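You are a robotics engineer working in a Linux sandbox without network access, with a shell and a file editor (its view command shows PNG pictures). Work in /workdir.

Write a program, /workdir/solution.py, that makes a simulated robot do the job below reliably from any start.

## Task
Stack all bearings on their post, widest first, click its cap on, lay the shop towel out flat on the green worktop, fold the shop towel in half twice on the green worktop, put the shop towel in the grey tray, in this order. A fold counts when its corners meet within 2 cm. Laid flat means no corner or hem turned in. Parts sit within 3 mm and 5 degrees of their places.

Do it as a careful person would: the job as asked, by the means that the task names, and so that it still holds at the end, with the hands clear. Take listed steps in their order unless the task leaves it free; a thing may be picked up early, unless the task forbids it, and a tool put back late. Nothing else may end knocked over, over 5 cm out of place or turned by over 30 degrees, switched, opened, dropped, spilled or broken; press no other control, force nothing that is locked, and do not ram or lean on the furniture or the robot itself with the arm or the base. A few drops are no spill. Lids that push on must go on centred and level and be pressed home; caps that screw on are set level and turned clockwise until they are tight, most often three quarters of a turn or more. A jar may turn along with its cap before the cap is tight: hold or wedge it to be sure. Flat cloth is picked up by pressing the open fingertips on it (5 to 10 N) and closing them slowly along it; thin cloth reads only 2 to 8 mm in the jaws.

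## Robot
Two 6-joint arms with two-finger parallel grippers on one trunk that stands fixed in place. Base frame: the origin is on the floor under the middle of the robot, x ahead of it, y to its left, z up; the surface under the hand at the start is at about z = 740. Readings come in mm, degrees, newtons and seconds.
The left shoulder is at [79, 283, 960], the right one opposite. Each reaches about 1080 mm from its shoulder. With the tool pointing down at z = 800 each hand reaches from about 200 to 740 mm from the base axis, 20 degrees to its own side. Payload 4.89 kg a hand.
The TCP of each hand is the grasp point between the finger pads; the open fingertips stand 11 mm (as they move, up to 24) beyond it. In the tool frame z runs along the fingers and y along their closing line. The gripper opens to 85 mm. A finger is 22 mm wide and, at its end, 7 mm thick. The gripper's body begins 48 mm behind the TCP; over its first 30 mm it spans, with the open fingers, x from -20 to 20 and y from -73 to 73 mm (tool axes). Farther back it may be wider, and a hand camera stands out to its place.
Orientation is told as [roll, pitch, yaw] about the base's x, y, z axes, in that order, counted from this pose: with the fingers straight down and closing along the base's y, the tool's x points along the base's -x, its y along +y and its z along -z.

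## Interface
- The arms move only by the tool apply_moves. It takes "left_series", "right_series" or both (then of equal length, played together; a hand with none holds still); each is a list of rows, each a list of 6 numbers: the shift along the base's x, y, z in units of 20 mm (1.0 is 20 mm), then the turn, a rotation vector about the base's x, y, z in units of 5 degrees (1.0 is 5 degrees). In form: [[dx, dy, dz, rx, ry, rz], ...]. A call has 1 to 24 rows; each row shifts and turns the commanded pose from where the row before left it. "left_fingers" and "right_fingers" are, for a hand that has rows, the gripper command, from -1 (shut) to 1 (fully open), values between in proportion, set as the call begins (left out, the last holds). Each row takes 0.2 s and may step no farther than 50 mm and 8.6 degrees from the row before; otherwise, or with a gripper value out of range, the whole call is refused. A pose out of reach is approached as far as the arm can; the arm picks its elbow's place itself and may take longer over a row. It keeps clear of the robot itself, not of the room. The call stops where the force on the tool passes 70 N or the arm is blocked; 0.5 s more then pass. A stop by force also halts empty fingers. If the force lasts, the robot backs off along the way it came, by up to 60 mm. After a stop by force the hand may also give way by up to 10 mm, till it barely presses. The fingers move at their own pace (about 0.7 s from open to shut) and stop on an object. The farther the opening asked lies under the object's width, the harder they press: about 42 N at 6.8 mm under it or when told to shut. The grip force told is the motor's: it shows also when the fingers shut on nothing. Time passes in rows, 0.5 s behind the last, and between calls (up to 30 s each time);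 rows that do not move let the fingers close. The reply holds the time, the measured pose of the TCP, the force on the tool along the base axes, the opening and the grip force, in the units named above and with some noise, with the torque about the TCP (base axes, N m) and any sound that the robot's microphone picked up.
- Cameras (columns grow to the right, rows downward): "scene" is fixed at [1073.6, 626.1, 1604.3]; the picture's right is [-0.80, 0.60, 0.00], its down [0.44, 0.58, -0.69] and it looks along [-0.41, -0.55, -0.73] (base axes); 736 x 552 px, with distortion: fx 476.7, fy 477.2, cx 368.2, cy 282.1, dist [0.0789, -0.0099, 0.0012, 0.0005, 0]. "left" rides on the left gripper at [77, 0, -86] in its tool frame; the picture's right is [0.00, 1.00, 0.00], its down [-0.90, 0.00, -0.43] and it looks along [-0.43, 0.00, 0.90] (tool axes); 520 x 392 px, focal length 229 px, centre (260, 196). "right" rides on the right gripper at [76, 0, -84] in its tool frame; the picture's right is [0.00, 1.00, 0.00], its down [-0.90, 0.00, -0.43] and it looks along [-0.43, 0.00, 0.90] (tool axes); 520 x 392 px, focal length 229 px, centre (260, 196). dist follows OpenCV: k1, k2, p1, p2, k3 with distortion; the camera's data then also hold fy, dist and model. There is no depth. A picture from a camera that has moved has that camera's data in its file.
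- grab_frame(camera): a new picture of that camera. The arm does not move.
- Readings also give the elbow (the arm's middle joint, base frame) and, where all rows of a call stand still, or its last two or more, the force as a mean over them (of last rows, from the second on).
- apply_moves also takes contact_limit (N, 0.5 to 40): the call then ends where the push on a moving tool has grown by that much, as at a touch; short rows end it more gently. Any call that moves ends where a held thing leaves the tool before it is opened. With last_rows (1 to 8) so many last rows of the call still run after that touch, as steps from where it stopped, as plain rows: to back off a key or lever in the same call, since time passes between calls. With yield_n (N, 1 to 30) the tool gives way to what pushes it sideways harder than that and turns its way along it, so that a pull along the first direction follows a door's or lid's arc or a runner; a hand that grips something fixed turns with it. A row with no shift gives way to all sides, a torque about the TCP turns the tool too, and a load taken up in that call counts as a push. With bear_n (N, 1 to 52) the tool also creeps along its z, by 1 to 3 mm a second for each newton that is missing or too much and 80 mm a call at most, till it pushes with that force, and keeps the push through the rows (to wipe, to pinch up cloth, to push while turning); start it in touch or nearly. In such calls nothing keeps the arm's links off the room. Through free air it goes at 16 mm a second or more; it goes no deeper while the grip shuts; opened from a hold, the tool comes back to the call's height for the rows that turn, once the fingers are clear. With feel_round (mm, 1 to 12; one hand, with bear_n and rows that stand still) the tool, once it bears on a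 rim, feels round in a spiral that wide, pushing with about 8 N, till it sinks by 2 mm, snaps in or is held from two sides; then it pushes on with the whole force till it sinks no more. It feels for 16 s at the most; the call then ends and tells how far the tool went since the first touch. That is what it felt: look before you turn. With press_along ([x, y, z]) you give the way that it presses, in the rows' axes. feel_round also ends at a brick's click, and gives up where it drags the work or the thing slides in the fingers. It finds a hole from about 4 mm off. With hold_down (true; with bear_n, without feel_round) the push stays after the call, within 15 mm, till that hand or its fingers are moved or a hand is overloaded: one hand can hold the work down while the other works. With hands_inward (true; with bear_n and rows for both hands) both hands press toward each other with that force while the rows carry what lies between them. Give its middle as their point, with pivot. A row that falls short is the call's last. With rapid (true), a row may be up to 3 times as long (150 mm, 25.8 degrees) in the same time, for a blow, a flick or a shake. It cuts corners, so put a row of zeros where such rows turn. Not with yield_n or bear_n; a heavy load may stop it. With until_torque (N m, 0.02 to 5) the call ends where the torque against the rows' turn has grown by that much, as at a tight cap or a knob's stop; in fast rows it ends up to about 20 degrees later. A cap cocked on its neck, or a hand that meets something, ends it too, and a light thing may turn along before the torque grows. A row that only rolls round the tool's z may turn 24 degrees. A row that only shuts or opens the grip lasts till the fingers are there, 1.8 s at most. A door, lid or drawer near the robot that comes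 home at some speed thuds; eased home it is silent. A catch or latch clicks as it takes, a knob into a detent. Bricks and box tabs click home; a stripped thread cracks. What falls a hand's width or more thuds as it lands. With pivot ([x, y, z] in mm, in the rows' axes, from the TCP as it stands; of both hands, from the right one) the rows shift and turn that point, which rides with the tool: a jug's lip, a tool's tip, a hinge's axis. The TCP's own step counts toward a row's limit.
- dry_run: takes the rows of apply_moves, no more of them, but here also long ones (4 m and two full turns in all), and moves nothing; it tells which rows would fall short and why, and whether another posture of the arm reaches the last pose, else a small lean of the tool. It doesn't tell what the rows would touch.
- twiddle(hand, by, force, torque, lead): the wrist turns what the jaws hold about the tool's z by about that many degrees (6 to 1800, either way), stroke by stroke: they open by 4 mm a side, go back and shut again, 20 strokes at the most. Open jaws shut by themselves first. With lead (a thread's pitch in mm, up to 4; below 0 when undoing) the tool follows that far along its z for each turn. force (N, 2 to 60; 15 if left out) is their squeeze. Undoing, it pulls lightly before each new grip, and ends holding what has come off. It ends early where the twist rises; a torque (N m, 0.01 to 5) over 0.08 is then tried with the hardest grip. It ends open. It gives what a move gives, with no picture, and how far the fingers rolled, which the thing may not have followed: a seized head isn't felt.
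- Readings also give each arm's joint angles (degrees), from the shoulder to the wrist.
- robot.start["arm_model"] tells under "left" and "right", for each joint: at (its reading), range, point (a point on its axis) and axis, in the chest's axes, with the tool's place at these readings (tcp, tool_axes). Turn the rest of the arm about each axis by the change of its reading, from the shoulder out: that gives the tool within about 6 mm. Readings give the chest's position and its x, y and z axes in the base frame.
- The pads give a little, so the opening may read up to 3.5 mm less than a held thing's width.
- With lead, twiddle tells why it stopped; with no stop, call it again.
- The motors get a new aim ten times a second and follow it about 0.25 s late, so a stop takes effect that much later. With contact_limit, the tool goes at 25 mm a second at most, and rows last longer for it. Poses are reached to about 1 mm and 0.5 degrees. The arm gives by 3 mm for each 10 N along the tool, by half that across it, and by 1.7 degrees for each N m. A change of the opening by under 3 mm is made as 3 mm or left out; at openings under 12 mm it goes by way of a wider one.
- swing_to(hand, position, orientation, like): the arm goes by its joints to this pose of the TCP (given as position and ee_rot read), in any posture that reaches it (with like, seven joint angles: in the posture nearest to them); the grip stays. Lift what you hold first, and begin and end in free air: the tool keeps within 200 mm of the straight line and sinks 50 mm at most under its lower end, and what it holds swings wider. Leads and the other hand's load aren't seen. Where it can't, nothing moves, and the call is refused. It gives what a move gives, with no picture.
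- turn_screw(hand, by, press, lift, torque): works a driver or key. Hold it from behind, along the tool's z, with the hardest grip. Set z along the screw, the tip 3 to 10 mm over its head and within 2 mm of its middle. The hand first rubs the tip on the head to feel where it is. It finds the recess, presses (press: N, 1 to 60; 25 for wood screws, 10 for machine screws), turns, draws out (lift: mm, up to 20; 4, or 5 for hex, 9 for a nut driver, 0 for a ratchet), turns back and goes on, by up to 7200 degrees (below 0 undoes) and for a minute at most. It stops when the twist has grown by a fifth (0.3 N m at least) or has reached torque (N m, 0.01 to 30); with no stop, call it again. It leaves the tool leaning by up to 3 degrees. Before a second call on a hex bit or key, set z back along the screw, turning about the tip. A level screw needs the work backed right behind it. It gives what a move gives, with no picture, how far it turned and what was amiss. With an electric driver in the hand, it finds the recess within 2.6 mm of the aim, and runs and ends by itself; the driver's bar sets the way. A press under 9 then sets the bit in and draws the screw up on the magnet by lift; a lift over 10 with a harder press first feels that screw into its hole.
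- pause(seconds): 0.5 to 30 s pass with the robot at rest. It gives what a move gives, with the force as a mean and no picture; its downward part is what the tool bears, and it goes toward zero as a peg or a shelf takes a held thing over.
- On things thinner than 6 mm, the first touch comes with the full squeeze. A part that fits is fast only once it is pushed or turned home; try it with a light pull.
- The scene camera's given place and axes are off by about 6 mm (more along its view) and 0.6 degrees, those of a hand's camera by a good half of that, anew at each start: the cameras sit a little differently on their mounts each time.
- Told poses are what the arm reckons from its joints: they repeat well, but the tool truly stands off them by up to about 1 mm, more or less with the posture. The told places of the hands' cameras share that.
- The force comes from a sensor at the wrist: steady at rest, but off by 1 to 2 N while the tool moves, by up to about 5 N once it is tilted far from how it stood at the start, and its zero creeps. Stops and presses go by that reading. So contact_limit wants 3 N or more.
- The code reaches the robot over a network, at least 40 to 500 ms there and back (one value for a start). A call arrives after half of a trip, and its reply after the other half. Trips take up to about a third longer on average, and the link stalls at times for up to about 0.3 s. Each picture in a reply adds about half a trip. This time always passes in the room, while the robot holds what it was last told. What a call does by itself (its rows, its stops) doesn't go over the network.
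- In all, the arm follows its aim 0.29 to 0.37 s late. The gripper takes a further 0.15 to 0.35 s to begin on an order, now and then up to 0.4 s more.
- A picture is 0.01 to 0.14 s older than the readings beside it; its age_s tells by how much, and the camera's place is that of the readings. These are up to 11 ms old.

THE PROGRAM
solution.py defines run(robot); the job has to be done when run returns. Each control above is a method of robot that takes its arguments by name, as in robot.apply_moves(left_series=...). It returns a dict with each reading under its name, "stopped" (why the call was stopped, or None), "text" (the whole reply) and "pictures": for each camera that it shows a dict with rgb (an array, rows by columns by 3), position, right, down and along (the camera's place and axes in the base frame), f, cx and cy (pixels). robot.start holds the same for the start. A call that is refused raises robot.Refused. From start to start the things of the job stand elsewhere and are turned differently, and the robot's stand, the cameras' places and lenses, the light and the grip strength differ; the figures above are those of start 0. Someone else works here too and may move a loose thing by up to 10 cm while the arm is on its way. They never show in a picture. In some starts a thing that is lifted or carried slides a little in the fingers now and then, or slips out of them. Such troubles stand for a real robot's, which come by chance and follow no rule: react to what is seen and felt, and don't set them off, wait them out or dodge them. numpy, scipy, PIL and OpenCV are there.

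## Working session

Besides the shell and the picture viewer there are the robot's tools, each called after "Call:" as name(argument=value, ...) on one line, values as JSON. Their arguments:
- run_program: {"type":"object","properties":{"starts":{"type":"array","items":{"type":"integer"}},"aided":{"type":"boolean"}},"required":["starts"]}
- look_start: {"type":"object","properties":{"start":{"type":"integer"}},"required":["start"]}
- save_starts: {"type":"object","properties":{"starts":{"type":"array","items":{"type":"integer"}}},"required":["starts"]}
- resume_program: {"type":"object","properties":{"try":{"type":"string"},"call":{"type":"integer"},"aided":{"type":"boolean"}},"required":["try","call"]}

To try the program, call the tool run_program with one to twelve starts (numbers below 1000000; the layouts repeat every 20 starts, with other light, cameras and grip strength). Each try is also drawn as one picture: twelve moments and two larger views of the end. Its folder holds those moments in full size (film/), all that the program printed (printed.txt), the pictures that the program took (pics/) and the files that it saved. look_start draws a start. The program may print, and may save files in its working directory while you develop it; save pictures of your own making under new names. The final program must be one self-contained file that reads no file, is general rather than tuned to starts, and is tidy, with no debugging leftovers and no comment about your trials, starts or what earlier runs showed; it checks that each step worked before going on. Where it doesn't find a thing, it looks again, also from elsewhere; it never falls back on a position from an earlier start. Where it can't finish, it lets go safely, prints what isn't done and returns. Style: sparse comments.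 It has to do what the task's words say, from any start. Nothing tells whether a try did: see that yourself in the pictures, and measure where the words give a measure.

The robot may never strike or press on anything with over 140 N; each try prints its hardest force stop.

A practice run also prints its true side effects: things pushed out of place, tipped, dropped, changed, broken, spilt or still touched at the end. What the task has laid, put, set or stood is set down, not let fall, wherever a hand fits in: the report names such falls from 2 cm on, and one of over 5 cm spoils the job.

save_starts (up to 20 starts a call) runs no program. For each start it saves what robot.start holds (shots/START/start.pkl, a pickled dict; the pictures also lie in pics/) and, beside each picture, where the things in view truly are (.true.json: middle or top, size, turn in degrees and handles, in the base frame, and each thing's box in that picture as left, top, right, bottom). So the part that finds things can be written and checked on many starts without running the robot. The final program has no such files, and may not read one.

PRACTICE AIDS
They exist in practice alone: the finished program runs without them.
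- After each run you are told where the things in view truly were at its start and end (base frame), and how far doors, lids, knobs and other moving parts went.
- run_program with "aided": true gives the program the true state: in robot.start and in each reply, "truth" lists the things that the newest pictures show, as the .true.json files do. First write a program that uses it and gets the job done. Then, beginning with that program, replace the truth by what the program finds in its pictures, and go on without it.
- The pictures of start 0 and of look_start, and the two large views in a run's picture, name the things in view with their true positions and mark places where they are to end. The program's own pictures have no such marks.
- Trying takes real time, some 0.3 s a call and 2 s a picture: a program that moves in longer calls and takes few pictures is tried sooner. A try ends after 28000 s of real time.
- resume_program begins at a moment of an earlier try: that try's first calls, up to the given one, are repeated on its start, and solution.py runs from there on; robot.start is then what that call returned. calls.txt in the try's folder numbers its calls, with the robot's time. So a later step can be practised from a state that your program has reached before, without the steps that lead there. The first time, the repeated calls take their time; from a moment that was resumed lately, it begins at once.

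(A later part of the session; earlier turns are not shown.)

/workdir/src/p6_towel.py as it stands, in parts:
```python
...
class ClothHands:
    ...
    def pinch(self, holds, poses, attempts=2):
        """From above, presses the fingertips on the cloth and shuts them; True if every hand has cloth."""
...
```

```bash
cd /workdir
sed -n '/    def drawing/,$p' dev/src_ctx9a/p8_fold.py; grep -n "^[A-Z_]* =" dev/src_ctx9a/p8_fold.py
```

```text
    def drawing(self, start, outward):
        """Legs of the hand's way from a pinch at the towel's fold: swing round, line up, over the rim, and down."""
        tray, first = self.bench.tray, heading(outward)
        middle = start[:2] - 70 * outward
        way, line_up = self.way_in(middle)
        if outside(tray, start) < 0:
            way = max((*tray.axes, *-tray.axes), key=lambda w: w @ outward)
        last = first + wrap(heading(way) - first)

        def at(centre, angle, lift):
            return pose(centre + 70 * direction(angle), TOUCH + lift, start[5] + angle - first)

        entry = [at(tray.centre - 100 * way, last, 66), at(tray.centre - 8 * way, last, 22)]
        if outside(tray, start) < 0:
            return [at(middle, first, 55), at(tray.centre - 40 * way, last, 55), entry[1]]
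        bearing = last + wrap(heading(line_up - middle + 60 * way) - last)
        swung = bearing + np.clip(last - bearing, -20, 20)
        swing = [at(middle + 0.25 * t * (line_up - middle), first + t * (swung - first), 14 + 16 * min(1, 3 * t)) for t in eased(20)]
        return [swing, at(line_up, last, 60), *entry]

    def draw_in(self, cloth, outward):
        """Takes the folded towel by the middle of its last fold and draws it into the tray; gives that fold's new direction."""
        rig, bench = self.rig, self.bench
        outward = max((*cloth.box.axes, *-cloth.box.axes), key=lambda way: way @ outward)
        edge = cloth.box.centre + outward * np.percentile((cloth.edge - cloth.box.centre) @ outward, 88)
        holds = {"right": hold_at(edge, -outward, layers=4)}
        legs = self.drawing(pose(holds["right"].xy, 0), outward)
        poses = self.arrange(holds, {"right": legs[-1][5]},
                             lambda p: {"right": [np.atleast_2d(leg)[-1] for leg in self.drawing(p["right"], outward)]})
        dbg("draw", edge, outward, poses and poses["right"], legs[-1])
        watch = pose((bench.tray.centre[0], bench.tray.centre[1] + 560), 1120, -90, -25)
        if not poses or not self.go({"left": watch, "right": shifted(poses["right"], dz=HOVER)}, {"right": 44}):
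            return outward
        if self.pinch(holds, poses):
            legs, yaw = self.drawing(rig.pose("right"), outward), rig.pose("right")[5]
            for _ in range(8):
                if not legs or not self.has_cloth("right"):
                    break
                leg = legs.pop(0)
                rig.follow({"right": leg}) if np.ndim(leg) == 2 else self.glide({"right": leg}, 10)
                views = [rig.look(hand) for hand in HANDS]
                dbg_views("draw", views, mount=rig.mount)
                dbg_gaps("leg")
                if bench.find_tray(views):
                    legs = self.drawing(rig.pose("right"), turned(outward, rig.pose("right")[5] - yaw))
            outward = turned(outward, rig.pose("right")[5] - yaw)
        self.let_go(["right"], 30)
        return outward

    def stow(self, cloth, outward):
        """Puts the folded towel in the tray; True if it then lies there, still folded."""
        rig, bench = self.rig, self.bench
        for _ in range(4):
            self.go({"right": pose(bench.tray.centre + (40, 0), 1060, pitch=15)}, {"right": 85})
            bench.find_tray([rig.look("right")])
            outward = self.draw_in(cloth, outward)
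            place = rig.pose("right")[:2] - 70 * outward
            self.go({"right": pose(place + (40, 0), TOUCH + HOVER, pitch=15)}, {"right": 85})
            cloth = self.survey(4, place, [rig.look("right")])
            dbg_gaps("tray")
            if not has_size(cloth, TOWEL / 2, TOWEL / 2):
                return False
            dbg("   in tray", outside(bench.tray, cloth.edge).max())
            if outside(bench.tray, cloth.edge).max() < 0:
                return True
        return False
3:PLEAT = 56.0
4:HANG = 218.0
```

```bash
cd /workdir && ls && wc -l src/*
```

```text
dev
pics
runs
shots
solution.py
src
start0
  110 src/p0_head.py
  131 src/p1_rig.py
  202 src/p2_view.py
  312 src/p3_parts.py
  389 src/p4_stack.py
  152 src/p5_cloth.py
  162 src/p6_towel.py
  176 src/p7_flat.py
  220 src/p8_fold.py
   30 src/p9_main.py
 1884 total
```

```bash
cd /workdir && cat src/p8_fold.py
```

```text
# The height of a fold's way, and how far it has come, as shares of its length.
ARC = ((0, 0.1, 0.3, 0.4, 0.55, 1), (0, 0.09, 0.26, 0.28, 0.22, 0))
# How far a pinched hem comes to lie beyond the fingertips.
FLAP = 28.0
# From the middle of the folded towel to where its corners are held.
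LEASH = 105.0


def has_size(cloth, length, width):
    """Whether the towel lies as a clean rectangle of about this size."""
    sides = np.sort(cloth.box.sides)
    return abs(sides[1] - length) < 30 and abs(sides[0] - width) < 30 and cloth.fill > 0.86


class Folder(ClothHands):
    """Folds the towel away from the robot, turns it, folds it toward the robot and draws it into the tray."""

    @staticmethod
    def ends(cloth):
        """The near corners and the far corners, by hand."""
        return [dict(zip(HANDS, (cloth.frame[left], cloth.frame[right]))) for left, right in ((1, 0), (2, 3))]

    @staticmethod
    def arc(start, end, shares, hand):
        """Poses on the way of a fold: up and over, then low and flat, so that the top layer comes down taut."""
        a, b = tips(start), tips(end)
        way = []
        for s in shares:
            point = a + s * (b - a) + (0, -SIDE[hand] * 5 * min(1.0, 8 * s, 8 - 8 * s), norm(b - a) * np.interp(s, *ARC))
            way.append(by_tips(point, point[2], np.interp(s, (0.05, 0.8), (start[5], end[5])),
                               roll=np.interp(s, (0.5, 0.97), (start[3], end[3]))))
        return way

    def plan(self, movers, targets, layers):
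        """How the hands can carry two corners onto the other two, or None."""
        holds = {hand: hold_at(c.tip + min(c.blunt, 8) / 2 * c.inward, c.inward, 18, 44, layers) for hand, c in movers.items()}
        turns = {hand: wrap(heading(-targets[hand].inward) - heading(movers[hand].inward)) for hand in HANDS}
        plan = Item(movers=movers, targets=dict(targets), holds=holds, turns=turns, z=TOP + layers * LAYER,
                    span=norm(holds["left"].xy - holds["right"].xy) - 3)

        def outline(hand, p, tilt):
            return [shifted(p, dz=HOVER), p, *self.way(plan, hand, p, tilt, (0.35, 0.8, 1.0))]

        def options(hand):
            stances = sorted(self.stances(hand, holds[hand], turns[hand]), key=lambda p: -SIDE[hand] * axes(p)[1, 0])
            for tilt, p in itertools.product((20, 10, 0), stances):
                landing = self.way(plan, hand, p, tilt, np.linspace(0.6, 1, 9))
                if min(self.bench.gap(q, 14) for q in (*landing, backed(landing[-1], 35))) > 3:
                    if self.rig.reaches({hand: outline(hand, p, tilt)}, alone=True):
                        yield p, tilt

        for choice in itertools.product(*(itertools.islice(options(hand), 2) for hand in HANDS)):
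            if self.rig.reaches({hand: outline(hand, *option) for hand, option in zip(HANDS, choice)}):
                plan.poses, plan.tilts = (dict(zip(HANDS, column)) for column in zip(*choice))
                dbg("fold", layers, "near" if movers["left"].inward[0] > 0 else "far", [(round(p[5]), tilt) for p, tilt in choice])
                return plan
        dbg("fold", layers, None)
        return None

    def way(self, plan, hand, start, tilt, shares):
        yaw, target = start[5] + plan.turns[hand], plan.targets[hand]
        inset = (norm(plan.targets["left"].tip - plan.targets["right"].tip) - plan.span) / 2
        end = by_tips(target.tip + (FLAP, inset) @ target.hems, plan.z + 20, yaw, roll=tilt * (direction(yaw + 90) @ target.inward))
        return self.arc(start, end, shares, hand)

    def corners_seen(self, corners, z):
        views = {hand: self.rig.look(hand) for hand in HANDS}
        dbg_views("corners", views.values(), mount=self.rig.mount, corners=corners, z=z)
        seen = {hand: corner_seen(views[hand], corners[hand], z) for hand in HANDS}
        dbg_corners(self.rig, "seen")
        dbg("   seen", *[(corners[h].tip, seen[h] and seen[h].shift, round(corners[h].blunt), tips(self.rig.pose(h)), self.rig.opening(h)) for h in HANDS], self.rig.force("left"))
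        return seen

    def fold(self, plan):
        """True if the corners were taken and carried over."""
        rig = self.rig
        if not self.hover(plan.poses, {hand: hold.width for hand, hold in plan.holds.items()}):
            return False
        seen = self.corners_seen(plan.movers, plan.z)
        if not all(corner and norm(corner.tip - plan.movers[hand].tip) < 14 for hand, corner in seen.items()):
            return False
        held = self.pinch(plan.holds, {h: shifted(p, *(seen[h].tip - plan.movers[h].tip)) for h, p in plan.poses.items()}, 1)
        dbg_views("pinched", [rig.look(hand) for hand in HANDS], mount=rig.mount)
        dbg_corners(rig, "pinched")
        dbg("   tips", *[tips(rig.pose(h)) for h in HANDS], *[rig.opening(h) for h in HANDS], rig.force("left"))
        if not held:
            self.let_go(HANDS, 50)
            return False
        starts = {hand: rig.pose(hand) for hand in HANDS}
        plan.span = norm(tips(starts["left"]) - tips(starts["right"])) - 3
        rig.follow({hand: self.way(plan, hand, starts[hand], plan.tilts[hand], 0.8 * eased(18)) for hand in HANDS})
        drifts = {h: c.shift[0] for h, c in self.corners_seen(plan.targets, plan.z).items() if c and abs(c.shift[0]) < 35}
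        for hand, corner in plan.targets.items():
            drift = drifts.get(hand, next(iter(drifts.values()), 8.0))
            plan.targets[hand] = Item(**{**vars(corner), "tip": corner.tip + drift * corner.hems[0]})
        rig.follow({hand: self.way(plan, hand, starts[hand], plan.tilts[hand], 0.8 + 0.2 * eased(7)) for hand in HANDS})
        dbg_views("landed", [rig.look(hand) for hand in HANDS], mount=rig.mount, targets=plan.targets, z=plan.z)
        dbg_corners(rig, "landed")
        dbg("   landed", *[(plan.targets[h].tip, tips(rig.pose(h)), rig.opening(h)) for h in HANDS], rig.force("left"))
        rig.grip(dict.fromkeys(HANDS, 14))
        away = {hand: backed(rig.pose(hand), 35) for hand in HANDS}
        rig.move(away, step=12)
        rig.move({hand: pose(p, TOUCH + HOVER, p[5]) for hand, p in away.items()}, WIDE_OPEN)
        return True

    def halve(self, cloth, layers):
        """Folds once; gives the towel as it then lies, or None if it did not come out right."""
        rig, width = self.rig, TOWEL / layers
        for _ in range(3):
            if layers == 2:
                goal = self.bench.place_for(self.spot[0], SQUARE * (TOWEL / 2, TOWEL / 4))
                angle = -90 * (cloth.box.sides[1] > cloth.box.sides[0]) - heading(cloth.box.axes[0])
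                if abs(angle) > 8 or norm(cloth.box.centre - goal) > 25:
                    self.slide(cloth, goal, angle, layers)
                    cloth = self.survey(layers, goal)
                    dbg_gaps("slid")
            if not has_size(cloth, TOWEL, width):
                return None
            self.go(PARK)
            near, far = self.ends(cloth)
            plan = abs(cloth.box.sides[0] - TOWEL) < 30 and (layers == 1 and self.plan(near, far, layers) or self.plan(far, near, layers))
            if plan and self.fold(plan):
                away = bool(plan.movers["left"].inward[0] > 0)
                place = cloth.box.centre + (TOWEL / 4 if away else -TOWEL / 4, 0)
                cloth = self.survey(2 * layers, place, [rig.look(hand) for hand in HANDS])
                dbg_gaps(f"fold{layers}")
                if not has_size(cloth, width, TOWEL / 2):
                    return None
                ends = self.ends(cloth)[away]
                dbg("   ends", *[(plan.targets[h].tip, c.tip, cloth.top_corner(c), round(c.blunt)) for h, c in ends.items()])
                self.go(PARK)
                for hand, corner in ends.items():
                    if layers == 1 or hand == "right":
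                        self.smooth(corner, 2 * layers)
                self.go({hand: pose(c.tip + (60, 0), TOUCH + HOVER, -45 * SIDE[hand], 10) for hand, c in ends.items() if layers == 1 or hand == "right"}, None)
                rig.grip(WIDE_OPEN)
                cloth = self.survey(2 * layers, place, [rig.look(hand) for hand in (HANDS if layers == 1 else ["right"])])
                dbg_gaps(f"smoothed{layers}")
                dbg("   ends", *[(plan.targets[h].tip, c.tip, cloth.top_corner(c), round(c.blunt)) for h, c in self.ends(cloth)[away].items()])
                return cloth if has_size(cloth, width, TOWEL / 2) else None
            cloth = self.survey(layers, cloth.box.centre)
        return None

    def way_in(self, middle):
        """The diagonal along which to enter the tray from a place, and where to line up for it."""
        tray = self.bench.tray
        square = TOWEL / 4 * SQUARE @ tray.axes
        ways = [(way, tray.centre - 290 * way) for way in SQUARE @ tray.axes / np.sqrt(2)]
        return max(ways, key=lambda w: min(self.bench.clearance(w[1] + square).min(), 0) - 0.5 * norm(w[1] - middle))

    def drawing(self, start, outward):
        """Legs of the hand's way from a pinch at the towel's corners: swing round, line up, over the rim, and down."""
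        tray, first = self.bench.tray, heading(outward)
        middle = start[:2] - LEASH * outward
        way, line_up = self.way_in(middle)
        if outside(tray, start) < 0:
            way = max(SQUARE @ tray.axes / np.sqrt(2), key=lambda w: w @ outward)
        last = first + wrap(heading(way) - first)

        def at(centre, angle, lift):
            return pose(centre + LEASH * direction(angle), TOUCH + lift, start[5] + angle - first)

        entry = [at(tray.centre - 100 * way, last, 62), at(tray.centre + 8 * way, last, 24)]
        if outside(tray, start) < 0:
            return [at(middle, first, 55), at(tray.centre - 40 * way, last, 55), entry[1]]
        bearing = first + wrap(heading(line_up - middle + 60 * way) - first)
        swung = bearing + np.clip(wrap(last - bearing), -20, 20)
        swing = [at(middle + 0.25 * t * (line_up - middle), first + t * (swung - first), 14 + 41 * min(1, 2 * t)) for t in eased(16)]
        return [swing, at(line_up, last, 60), *entry]

    def draw_in(self, cloth, outward):
        """Takes the folded towel by its four corners and draws it into the tray; gives where those then point."""
        rig, bench = self.rig, self.bench
        corner = min(cloth.frame, key=lambda c: c.inward @ outward)
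        outward = -corner.inward
        holds = {"right": hold_at(corner.tip + min(corner.blunt, 8) / 2 * corner.inward, corner.inward, 21, 50, 4)}
        legs = self.drawing(pose(holds["right"].xy, 0), outward)
        poses = self.arrange(holds, {"right": legs[-1][5]},
                             lambda p: {"right": [np.atleast_2d(leg)[-1] for leg in self.drawing(p["right"], outward)]})
        dbg("draw", corner.tip, outward, poses and poses["right"], legs[-1])
        watch = pose((bench.tray.centre[0], bench.tray.centre[1] + 560), 1120, -90, -25)
        if not poses or not self.go({"left": watch, "right": shifted(poses["right"], dz=HOVER)}, {"right": 50}):
            return outward
        if self.pinch(holds, poses):
            dbg_corners(rig, "pinched")
            dbg_gaps("pinched")
            legs, yaw = self.drawing(rig.pose("right"), outward), rig.pose("right")[5]
            for _ in range(8):
                if not legs or not self.has_cloth("right"):
                    break
                leg = legs.pop(0)
                rig.follow({"right": leg}) if np.ndim(leg) == 2 else self.glide({"right": leg}, 10)
                views = [rig.look(hand) for hand in HANDS]
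                dbg_views("draw", views, mount=rig.mount)
                dbg_gaps("leg")
                if bench.find_tray(views):
                    legs = self.drawing(rig.pose("right"), turned(outward, rig.pose("right")[5] - yaw))
            outward = turned(outward, rig.pose("right")[5] - yaw)
        self.let_go(["right"], 18)
        return outward

    def stow(self, cloth):
        """Puts the folded towel in the tray; True if it then lies there, still folded."""
        rig, bench, outward = self.rig, self.bench, -cloth.frame[0].inward
        for _ in range(2):
            self.go({"right": pose(bench.tray.centre + (40, 0), 1060, pitch=15)}, {"right": 85})
            bench.find_tray([rig.look("right")])
            outward = self.draw_in(cloth, outward)
            place = rig.pose("right")[:2] - LEASH * outward
            self.go({"right": pose(place + (40, 0), TOUCH + HOVER, pitch=15)}, {"right": 85})
            cloth = self.survey(4, place, [rig.look("right")])
            dbg_gaps("tray")
            if not has_size(cloth, TOWEL / 2, TOWEL / 2):
                return False
            dbg("   in tray", outside(bench.tray, cloth.edge).max())
            if outside(bench.tray, cloth.edge).max() < 0:
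                return True
        return False
```

```bash
cd /workdir && cat src/p0_head.py src/p1_rig.py src/p2_view.py
```

```text
"""Stack the bearings, cap the post, then flatten, fold and put away the shop towel."""
import itertools
from types import SimpleNamespace as Item

import cv2
import numpy as np
from scipy import ndimage
from scipy.optimize import least_squares, linear_sum_assignment
from scipy.signal import fftconvolve
from scipy.spatial.transform import Rotation

HANDS = ("left", "right")
SIDE = {"left": 1, "right": -1}
WIDE_OPEN = dict.fromkeys(HANDS, 85)
FINGERS_DOWN = np.diag([-1.0, 1.0, -1.0])
UP = np.array([0.0, 0.0, 1.0])
TOP = 740.0


class Unfinished(Exception):
    """A step of the job cannot be completed."""


def norm(v):
    return float(np.linalg.norm(v))


def unit(v):
    return np.asarray(v, float) / max(norm(v), 1e-9)


def wrap(angle, period=360.0):
    return (angle + period / 2) % period - period / 2


def heading(v):
    return float(np.degrees(np.arctan2(v[1], v[0])))


def direction(angle):
    return np.array([np.cos(np.radians(angle)), np.sin(np.radians(angle))])


def perp(v):
    return np.array([-v[1], v[0]])


def scatter(points):
    return max(norm(a - b) for a, b in itertools.combinations(points, 2))


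def pose(xy, z, yaw=0.0, pitch=0.0, roll=0.0):
    return np.array([xy[0], xy[1], z, roll, pitch, yaw], float)


def axes(p):
    return Rotation.from_euler("xyz", p[3:], degrees=True).as_matrix() @ FINGERS_DOWN


def oriented(position, tool, yaw):
    """The pose with these tool axes, its yaw counted near a given one."""
    angles = Rotation.from_matrix(tool @ FINGERS_DOWN).as_euler("xyz", degrees=True)
    return np.r_[position, angles[:2], yaw + wrap(angles[2] - yaw)]


def placed(p, grasped, point):
    """The pose moved so that a point given in the tool frame comes to a place."""
    return np.r_[point - axes(p) @ grasped, p[3:]]


def slant(normal):
    return float(np.degrees(np.arccos(np.clip(normal[2], -1, 1))))


def shifted(p, dx=0.0, dy=0.0, dz=0.0):
    return p + np.array([dx, dy, dz, 0, 0, 0])


def at_height(p, z):
    return shifted(p, dz=z - p[2])


def eased(n):
    t = np.arange(1, n + 1) / n
    return t - 0.7 * np.sin(2 * np.pi * t) / (2 * np.pi)


def tip_reach(opening):
    """How far the fingertips stand beyond the TCP; they swing on 57 mm links."""
    return 57 * np.sqrt(1 - (opening / 114 - 0.105) ** 2) - 32.7


def tips(p, opening=0.0):
    return p[:3] + tip_reach(opening) * axes(p)[:, 2]


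def by_tips(xy, z, yaw, pitch=0.0, roll=0.0):
    """The pose that brings the shut fingertips to a point."""
    p = pose(xy, z, yaw, pitch, roll)
    return shifted(p, *(-tip_reach(0) * axes(p)[:, 2]))


def backed(p, distance):
    return shifted(p, *(-distance * axes(p)[:, 2]))


def turned(v, angle):
    return v[0] * direction(angle) + v[1] * direction(angle + 90)


# Balls that wrap a hand above its fingers: middles in the tool frame, and radii.
HAND_BALLS = np.array([(0, 0, -15, 22), (0, 48, -62, 27), (0, -48, -62, 27), (0, 0, -110, 48), (0, 0, -170, 50),
                       (0, 0, -230, 55), (50, 0, -110, 25), (77, 0, -92, 27)], float)


def balls(p):
    return p[:3] + HAND_BALLS[:, :3] @ axes(p).T


def hands_apart(left, right):
    gaps = np.linalg.norm(balls(left)[:, None] - balls(right), axis=-1) - HAND_BALLS[:, 3:] - HAND_BALLS[:, 3]
    return gaps.min() > 6


class Rig:
    """The two arms, driven by absolute poses [x, y, z, roll, pitch, yaw]."""

    def __init__(self, robot):
        self.robot = robot
        self.state = robot.start
        self.sounds = ""
        self.mount = {hand: np.zeros(6) for hand in HANDS}
        self.gain = {hand: np.ones(3) for hand in HANDS}

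    def pose(self, hand):
        p = np.array([*self.state[hand + "_position"], *self.state[hand + "_ee_rot"]], float)
        arm = -SIDE[hand] * self.state[hand + "_joint angles"][0]
        p[5] = arm + wrap(p[5] - arm)
        return p

    def opening(self, hand):
        return self.state[hand + "_opening"]

    def force(self, hand):
        return np.array(self.state.get(hand + "_mean force", self.state[hand + "_ft_force"]), float)

    @staticmethod
    def neutral_yaw(hand, xy):
        """The yaw at which the wrist is in the middle of its travel."""
        arm = np.asarray(xy[:2]) - (60, 420 * SIDE[hand])
        return heading(arm) + SIDE[hand] * np.degrees(np.arcsin(min(0.9, 127 / norm(arm))))

    def rows(self, ways, step, turn):
        """Rows that take each hand through its poses, all hands in step."""
        ways = {hand: [self.pose(hand), *np.atleast_2d(way)] for hand, way in ways.items()}
        rows = {hand: [] for hand in ways}
        for k in range(len(next(iter(ways.values()))) - 1):
            legs = [way[k + 1] - way[k] for way in ways.values()]
            n = int(max(np.ceil(max(norm(d[:3]) / step, 1.15 * norm(d[3:]) / turn, 1)) for d in legs))
            for hand, way in ways.items():
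                points = np.linspace(way[k], way[k + 1], n + 1)
                    twist = Rotation.from_matrix(axes(b) @ axes(a).T).as_rotvec(degrees=True)
                    rows[hand].append([float(v) for v in (*(b[:3] - a[:3]) / 20, *twist / 5)])
        return rows

    def play(self, rows, fingers=None, **options):
        count = len(next(iter(rows.values())))
        for first in range(0, count, 24):
            call = {hand + "_series": series[first:first + 24] for hand, series in rows.items()}
            for hand, opening in (fingers or {}).items():
                call[hand + "_fingers"] = float(np.clip(opening / 42.5 - 1, -1, 1))
            self.state = self.robot.apply_moves(**call, **options)
            self.sounds += str(self.state.get("heard", ""))
            dbg_move(self, rows, fingers, options)
            if self.state["stopped"]:
                return False
        return True

    def move(self, ways, fingers=None, step=48.0, turn=8.4, **options):
        """True unless the move was stopped on the way."""
        return self.play(self.rows(ways, step, turn), fingers, **options)

    def travel(self, ways, fingers=None):
        """A brisk move through free air; True if every hand got there."""
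        self.move(ways, fingers, step=70.0, turn=18.0, rapid=True)
        return self.arrived(ways)

    def follow(self, ways):
        """Moves along paths to their ends, even if a hand loses its load on the way."""
        for _ in range(3):
            self.move(ways)
            if self.arrived(ways):
                return True
            gone = np.argmin(sum(np.linalg.norm(np.array(way) - self.pose(hand), axis=1) for hand, way in ways.items()))
            ways = {hand: way[min(gone + 1, len(way) - 1):] for hand, way in ways.items()}
        return False

    def arrived(self, ways, within=8.0):
        return all(norm(self.pose(hand) - np.atleast_2d(way)[-1]) < within for hand, way in ways.items())

    def stay(self, hands, rows=1, fingers=None, **options):
        return self.play({hand: [[0.0] * 6] * rows for hand in hands}, fingers, **options)

    def grip(self, fingers, **options):
        return self.stay(fingers, 1, fingers, **options)

    def reaches(self, ways, alone=False):
        """Whether the arms could follow these poses, clear of each other."""
        legs = len(np.atleast_2d(next(iter(ways.values()))))
        left, right = (np.vstack([self.pose(hand), ways.get(hand, [self.pose(hand)] * legs)]) for hand in HANDS)
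        for k, t in itertools.product(range(0 if alone else legs), (0.25, 0.5, 0.75, 1.0)):
            if not hands_apart(left[k] + t * (left[k + 1] - left[k]), right[k] + t * (right[k + 1] - right[k])):
                dbg("   hands meet", k, t)
                return False
        for step, turn in ((150, 45), (300, 90), (900, 170)):
            rows = self.rows(ways, step, turn)
            if len(next(iter(rows.values()))) <= max(24, legs):
                break
        try:
            reply = self.robot.dry_run(**{hand + "_series": series for hand, series in rows.items()})
        except self.robot.Refused:
            return False
        dbg_if("fall short" in reply["text"], "   dry:", reply["text"][:170])
        return "fall short" not in reply["text"]

    def calibrate(self, hand):
        """Finds how the hand's camera sits and sees colours, unless that is known; the fingers must be fully open."""
        if not self.mount[hand].any():
            view = self.look(hand)
            self.mount[hand] = view.mount_error()
            self.gain[hand] *= view.balance()

    def look(self, hand):
        reply = self.robot.grab_frame(camera=hand)
        dbg_truth(reply)
        picture = reply["pictures"][hand]
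        rgb = np.clip(picture["rgb"] * self.gain[hand] + 0.5, 0, 255).astype(np.uint8)
        return View({**picture, "rgb": rgb}, self.pose(hand), self.opening(hand)).remounted(self.mount[hand])


# Edges of a finger pad in the tool frame: their ends, and the side that looks brighter.
PAD_EDGES = (((11.2, 43.95, -23), (11.2, 43.95, 8), (0, 1, 0)),
             ((11.2, 49.17, -23), (11.2, 49.17, -3), (0, -1, 0)),
             ((11.2, 45.2, -26.45), (11.2, 48.0, -26.45), (0, 0, 1)),
             ((-7, 42.5, 10.72), (7, 42.5, 10.72), (0, 0, 1)),
             ((-10.48, 42.5, -20), (-10.48, 42.5, 6), (-1, 0, 0)))
# Half of the open gripper's outline in its camera's picture, from the middle column.
GRIPPER = np.array([(0, 350), (-68, 350), (-66, 215), (-108, 215), (-160, 276), (-262, 294), (-262, 400)])
WORKTOP_GREEN = (0.79, 1.0, 0.8)


def slope(image, pixels, normals):
    """How much an image rises over one pixel along the normals."""
    ends = [pixels + way * normals for way in (0.5, -0.5)]
    high, low = (ndimage.map_coordinates(image, [p[..., 1], p[..., 0]], order=3, mode="nearest", prefilter=False)
                 for p in ends)
    return high - low


class View:
    """A picture from a hand camera, with the geometry to go between pixels and the base frame."""

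    def __init__(self, picture, tool, opening):
        self.picture, self.tool, self.opening = picture, tool, opening
        self.rgb = np.asarray(picture["rgb"])
        self.cache = None
        self.free = np.pad(np.full(np.subtract(self.rgb.shape[:2], 2), 255, np.uint8), 1)
        cv2.fillPoly(self.free, [np.vstack([GRIPPER, GRIPPER[::-1] * (-1, 1)]) + (260, 0)], 0)
        self.focal = np.array([picture["f"], picture.get("fy", picture["f"])], float)
        self.centre = np.array([picture["cx"], picture["cy"]], float) - 0.5
        self.origin = np.array(picture["position"], float)
        self.frame = np.array([picture["right"], picture["down"], picture["along"]], float)

    def remounted(self, mount):
        """The same picture for a camera shifted (mm) and turned (degrees) in its own axes."""
        view = View(self.picture, self.tool, self.opening)
        view.origin = view.origin + mount[:3] @ view.frame
        view.frame = Rotation.from_rotvec(mount[3:], degrees=True).as_matrix().T @ view.frame
        return view

    def mount_error(self):
        """How the camera sits on its mount, from the edges of the fully open finger pads in the picture."""
        points, along, brighter = [], [], []
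        for mirror in (np.array([1, 1, 1]), np.array([1, -1, 1])):
            for a, b, normal in PAD_EDGES:
                for point in np.linspace(a, b, 7):
                    points.append(self.tool[:3] + axes(self.tool) @ (point * mirror))
                    along.append(axes(self.tool) @ (unit(np.subtract(b, a)) * mirror))
                    brighter.append(axes(self.tool) @ (normal * mirror))
        points = np.array(points)
        pixels = self.project(points)
        normals = np.array([unit(perp(t)) for t in self.project(points + along) - pixels])
        normals *= np.sign(((self.project(points + brighter) - pixels) * normals).sum(1))[:, None]
        grey = cv2.GaussianBlur(self.rgb.astype(np.float32).mean(-1), (0, 0), 0.7)
        shifts = np.array(list(itertools.product(range(-20, 21), repeat=2)))
        for finger in np.split(np.arange(len(points)), 2):
            fits = np.clip(slope(grey, pixels[finger] + shifts[:, None], normals[finger]), -8, 8).sum(1)
            pixels[finger] += shifts[fits.argmax()]
        mount = np.zeros(6)
        for reach in (2.5, 1.5, 1.5):
            steps = np.arange(-reach, reach + 0.01, 0.05)
            profile = slope(grey, pixels[:, None] + steps[:, None] * normals[:, None], normals[:, None])
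            peak = profile.argmax(1)
            clear = (peak > 0) & (peak < len(steps) - 1) & (profile.max(1) > 2.5)
            seen = pixels + steps[peak][:, None] * normals

            def misfit(m):
                off = ((self.remounted(m).project(points) - seen) * normals).sum(1)
                return np.r_[off[clear] / 0.4, m / (2.5, 2.5, 4.5, 0.22, 0.22, 0.22)]

            mount = least_squares(misfit, mount, loss="soft_l1").x
            pixels = self.remounted(mount).project(points)
        return mount * (clear.mean() > 0.75)

    def balance(self):
        """Gains of red, green and blue that give the worktop its usual colour."""
        green = greens(self.rgb) & (self.free > 0)
        if green.mean() < 0.03:
            return np.ones(3)
        gain = np.array(WORKTOP_GREEN) / np.median(self.rgb[green], 0)
        return gain / gain.mean()

    def project(self, points):
        local = (np.asarray(points, float) - self.origin) @ self.frame.T
        return self.centre + self.focal * local[..., :2] / np.maximum(local[..., 2:], 1e-3)

    def on_plane(self, pixels, z):
        flat = (np.asarray(pixels, float) - self.centre) / self.focal
        rays = np.concatenate([flat, np.ones_like(flat[..., :1])], -1) @ self.frame
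        return self.origin + rays * ((z - self.origin[2]) / np.minimum(rays[..., 2:], -1e-3))

    def hide(self, point, radius):
        """Leaves a held thing out of the picture."""
        size = radius * self.focal[0] / norm(point - self.origin)
        cv2.circle(self.free, [int(v) for v in self.project(point)], int(size), 0, -1)
        self.cache = None

    def tones(self):
        """Smoothed logarithms of the colours; not a number where the gripper is in the way."""
        if self.cache is None:
            self.cache = np.log(cv2.GaussianBlur(self.rgb.astype(np.float32), (0, 0), 0.6) + 30)
            self.cache[self.free == 0] = np.nan
        return self.cache

    def sample(self, points, image=None, mode=cv2.INTER_LINEAR):
        pixels = np.clip(self.project(points), -9, 2000).astype(np.float32)
        return cv2.remap(self.rgb if image is None else image, pixels[..., 0], pixels[..., 1], mode, None, cv2.BORDER_REPLICATE)


class Plan:
    """A top view of a level plane, put together from views; rows run along x, columns along y."""

    def __init__(self, views, low, high, z, scale=1.0):
        self.low, self.scale = np.array(low, float), scale
        grid = np.meshgrid(*(np.arange(a, b, scale) for a, b in zip(low, high)), indexing="ij")
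        points = np.stack([*grid, np.full(grid[0].shape, float(z))], -1).astype(np.float32)
        total = np.zeros(points.shape, np.float32)
        weight = np.zeros(points.shape[:2], np.float32)
        for view in views:
            fade = np.clip(cv2.distanceTransform(view.free, cv2.DIST_L2, 3) / 12, 0, 1)
            near = (300 / np.linalg.norm(points - view.origin, axis=-1)) ** 24
            share = (view.sample(points, fade) ** 3 * near).astype(np.float32)
            total += share[..., None] * view.sample(points, mode=cv2.INTER_CUBIC)
            weight += share
        self.seen = weight > 1e-20
        self.rgb = total / np.maximum(weight, 1e-20)[..., None]

    def place(self, cells):
        return self.low + np.asarray(cells, float) * self.scale

    def cell(self, xy):
        return (np.asarray(xy, float) - self.low) / self.scale

    def values(self, image, xy):
        cells = self.cell(xy)
        return ndimage.map_coordinates(image, [cells[..., 0], cells[..., 1]], order=1, output=float)

    def outline(self, mask):
        contours = cv2.findContours(mask.astype(np.uint8), cv2.RETR_EXTERNAL, cv2.CHAIN_APPROX_NONE)[0]
        return self.place(max(contours, key=cv2.contourArea)[:, 0, ::-1])


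def chroma(rgb, blur=1.0):
    """Red against green, green against blue (both as shares of the brightness), and the brightness."""
    f = cv2.GaussianBlur(np.asarray(rgb, np.float32), (0, 0), blur)
    light = f.sum(-1) + 15
    return (f[..., 0] - f[..., 1]) / light, (f[..., 1] - f[..., 2]) / light, light / 3


def greens(rgb):
    red, yellow, _ = chroma(rgb)
    return (yellow - red > 0.07) & (red < -0.015) & (yellow > 0.01)


def morph(mask, operation, size):
    disc = cv2.getStructuringElement(cv2.MORPH_ELLIPSE, (int(size) | 1, int(size) | 1))
    return cv2.morphologyEx(mask.astype(np.uint8), operation, disc) > 0


def largest(mask):
    labels, count = ndimage.label(mask)
    if count == 0:
        return mask
    return labels == 1 + np.argmax(np.bincount(labels.ravel())[1:])


def rectangle(points):
    """The smallest rectangle round the points: middle, unit axes (the first nearest to x), sides."""
    centre, sides, angle = cv2.minAreaRect(np.asarray(points, np.float32))
    first = direction(wrap(angle, 90))
    if abs(first @ direction(angle)) < 0.7:
        sides = sides[::-1]
    return Item(centre=np.array(centre), axes=np.array([first, perp(first)]), sides=np.array(sides))


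def edge_strength(view, points, normals, reach=0.0):
    """The colour step across runs of four points of each guessed outline; not a number where hidden."""
    half = max(reach, 0.8 * norm(points[0].mean(0) - view.origin) / view.focal[0])
    step = view.sample(points + half * normals, view.tones()) - view.sample(points - half * normals, view.tones())
    return np.sqrt(np.linalg.norm(step.reshape(len(points), -1, 4, 3).mean(2), axis=-1))


def support(strengths):
    """The mean strength along each guess, lower where little of it is seen."""
    strengths = np.hstack(strengths)
    return np.nansum(strengths, 1) / np.maximum(np.isfinite(strengths).sum(1), 24)


def climb(score, start, spread, rounds=12, count=150):
    """A random search that closes in on the best guess; gives it and its score."""
    chance = np.random.default_rng(0)
    middle, cloud = np.array(start, float), np.diag(np.square(spread)) + 1e-9
    best = middle
    for _ in range(rounds):
        guesses = np.vstack([best, middle, chance.multivariate_normal(middle, cloud, count, check_valid="ignore")])
        values = score(guesses)
        good = guesses[np.argsort(-values)[:count // 12]]
        cloud = 0.25 * cloud + 0.75 * (good - middle).T @ (good - middle) / len(good)
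        middle, best = good.mean(0), good[0]
    return best, float(values.max())
```

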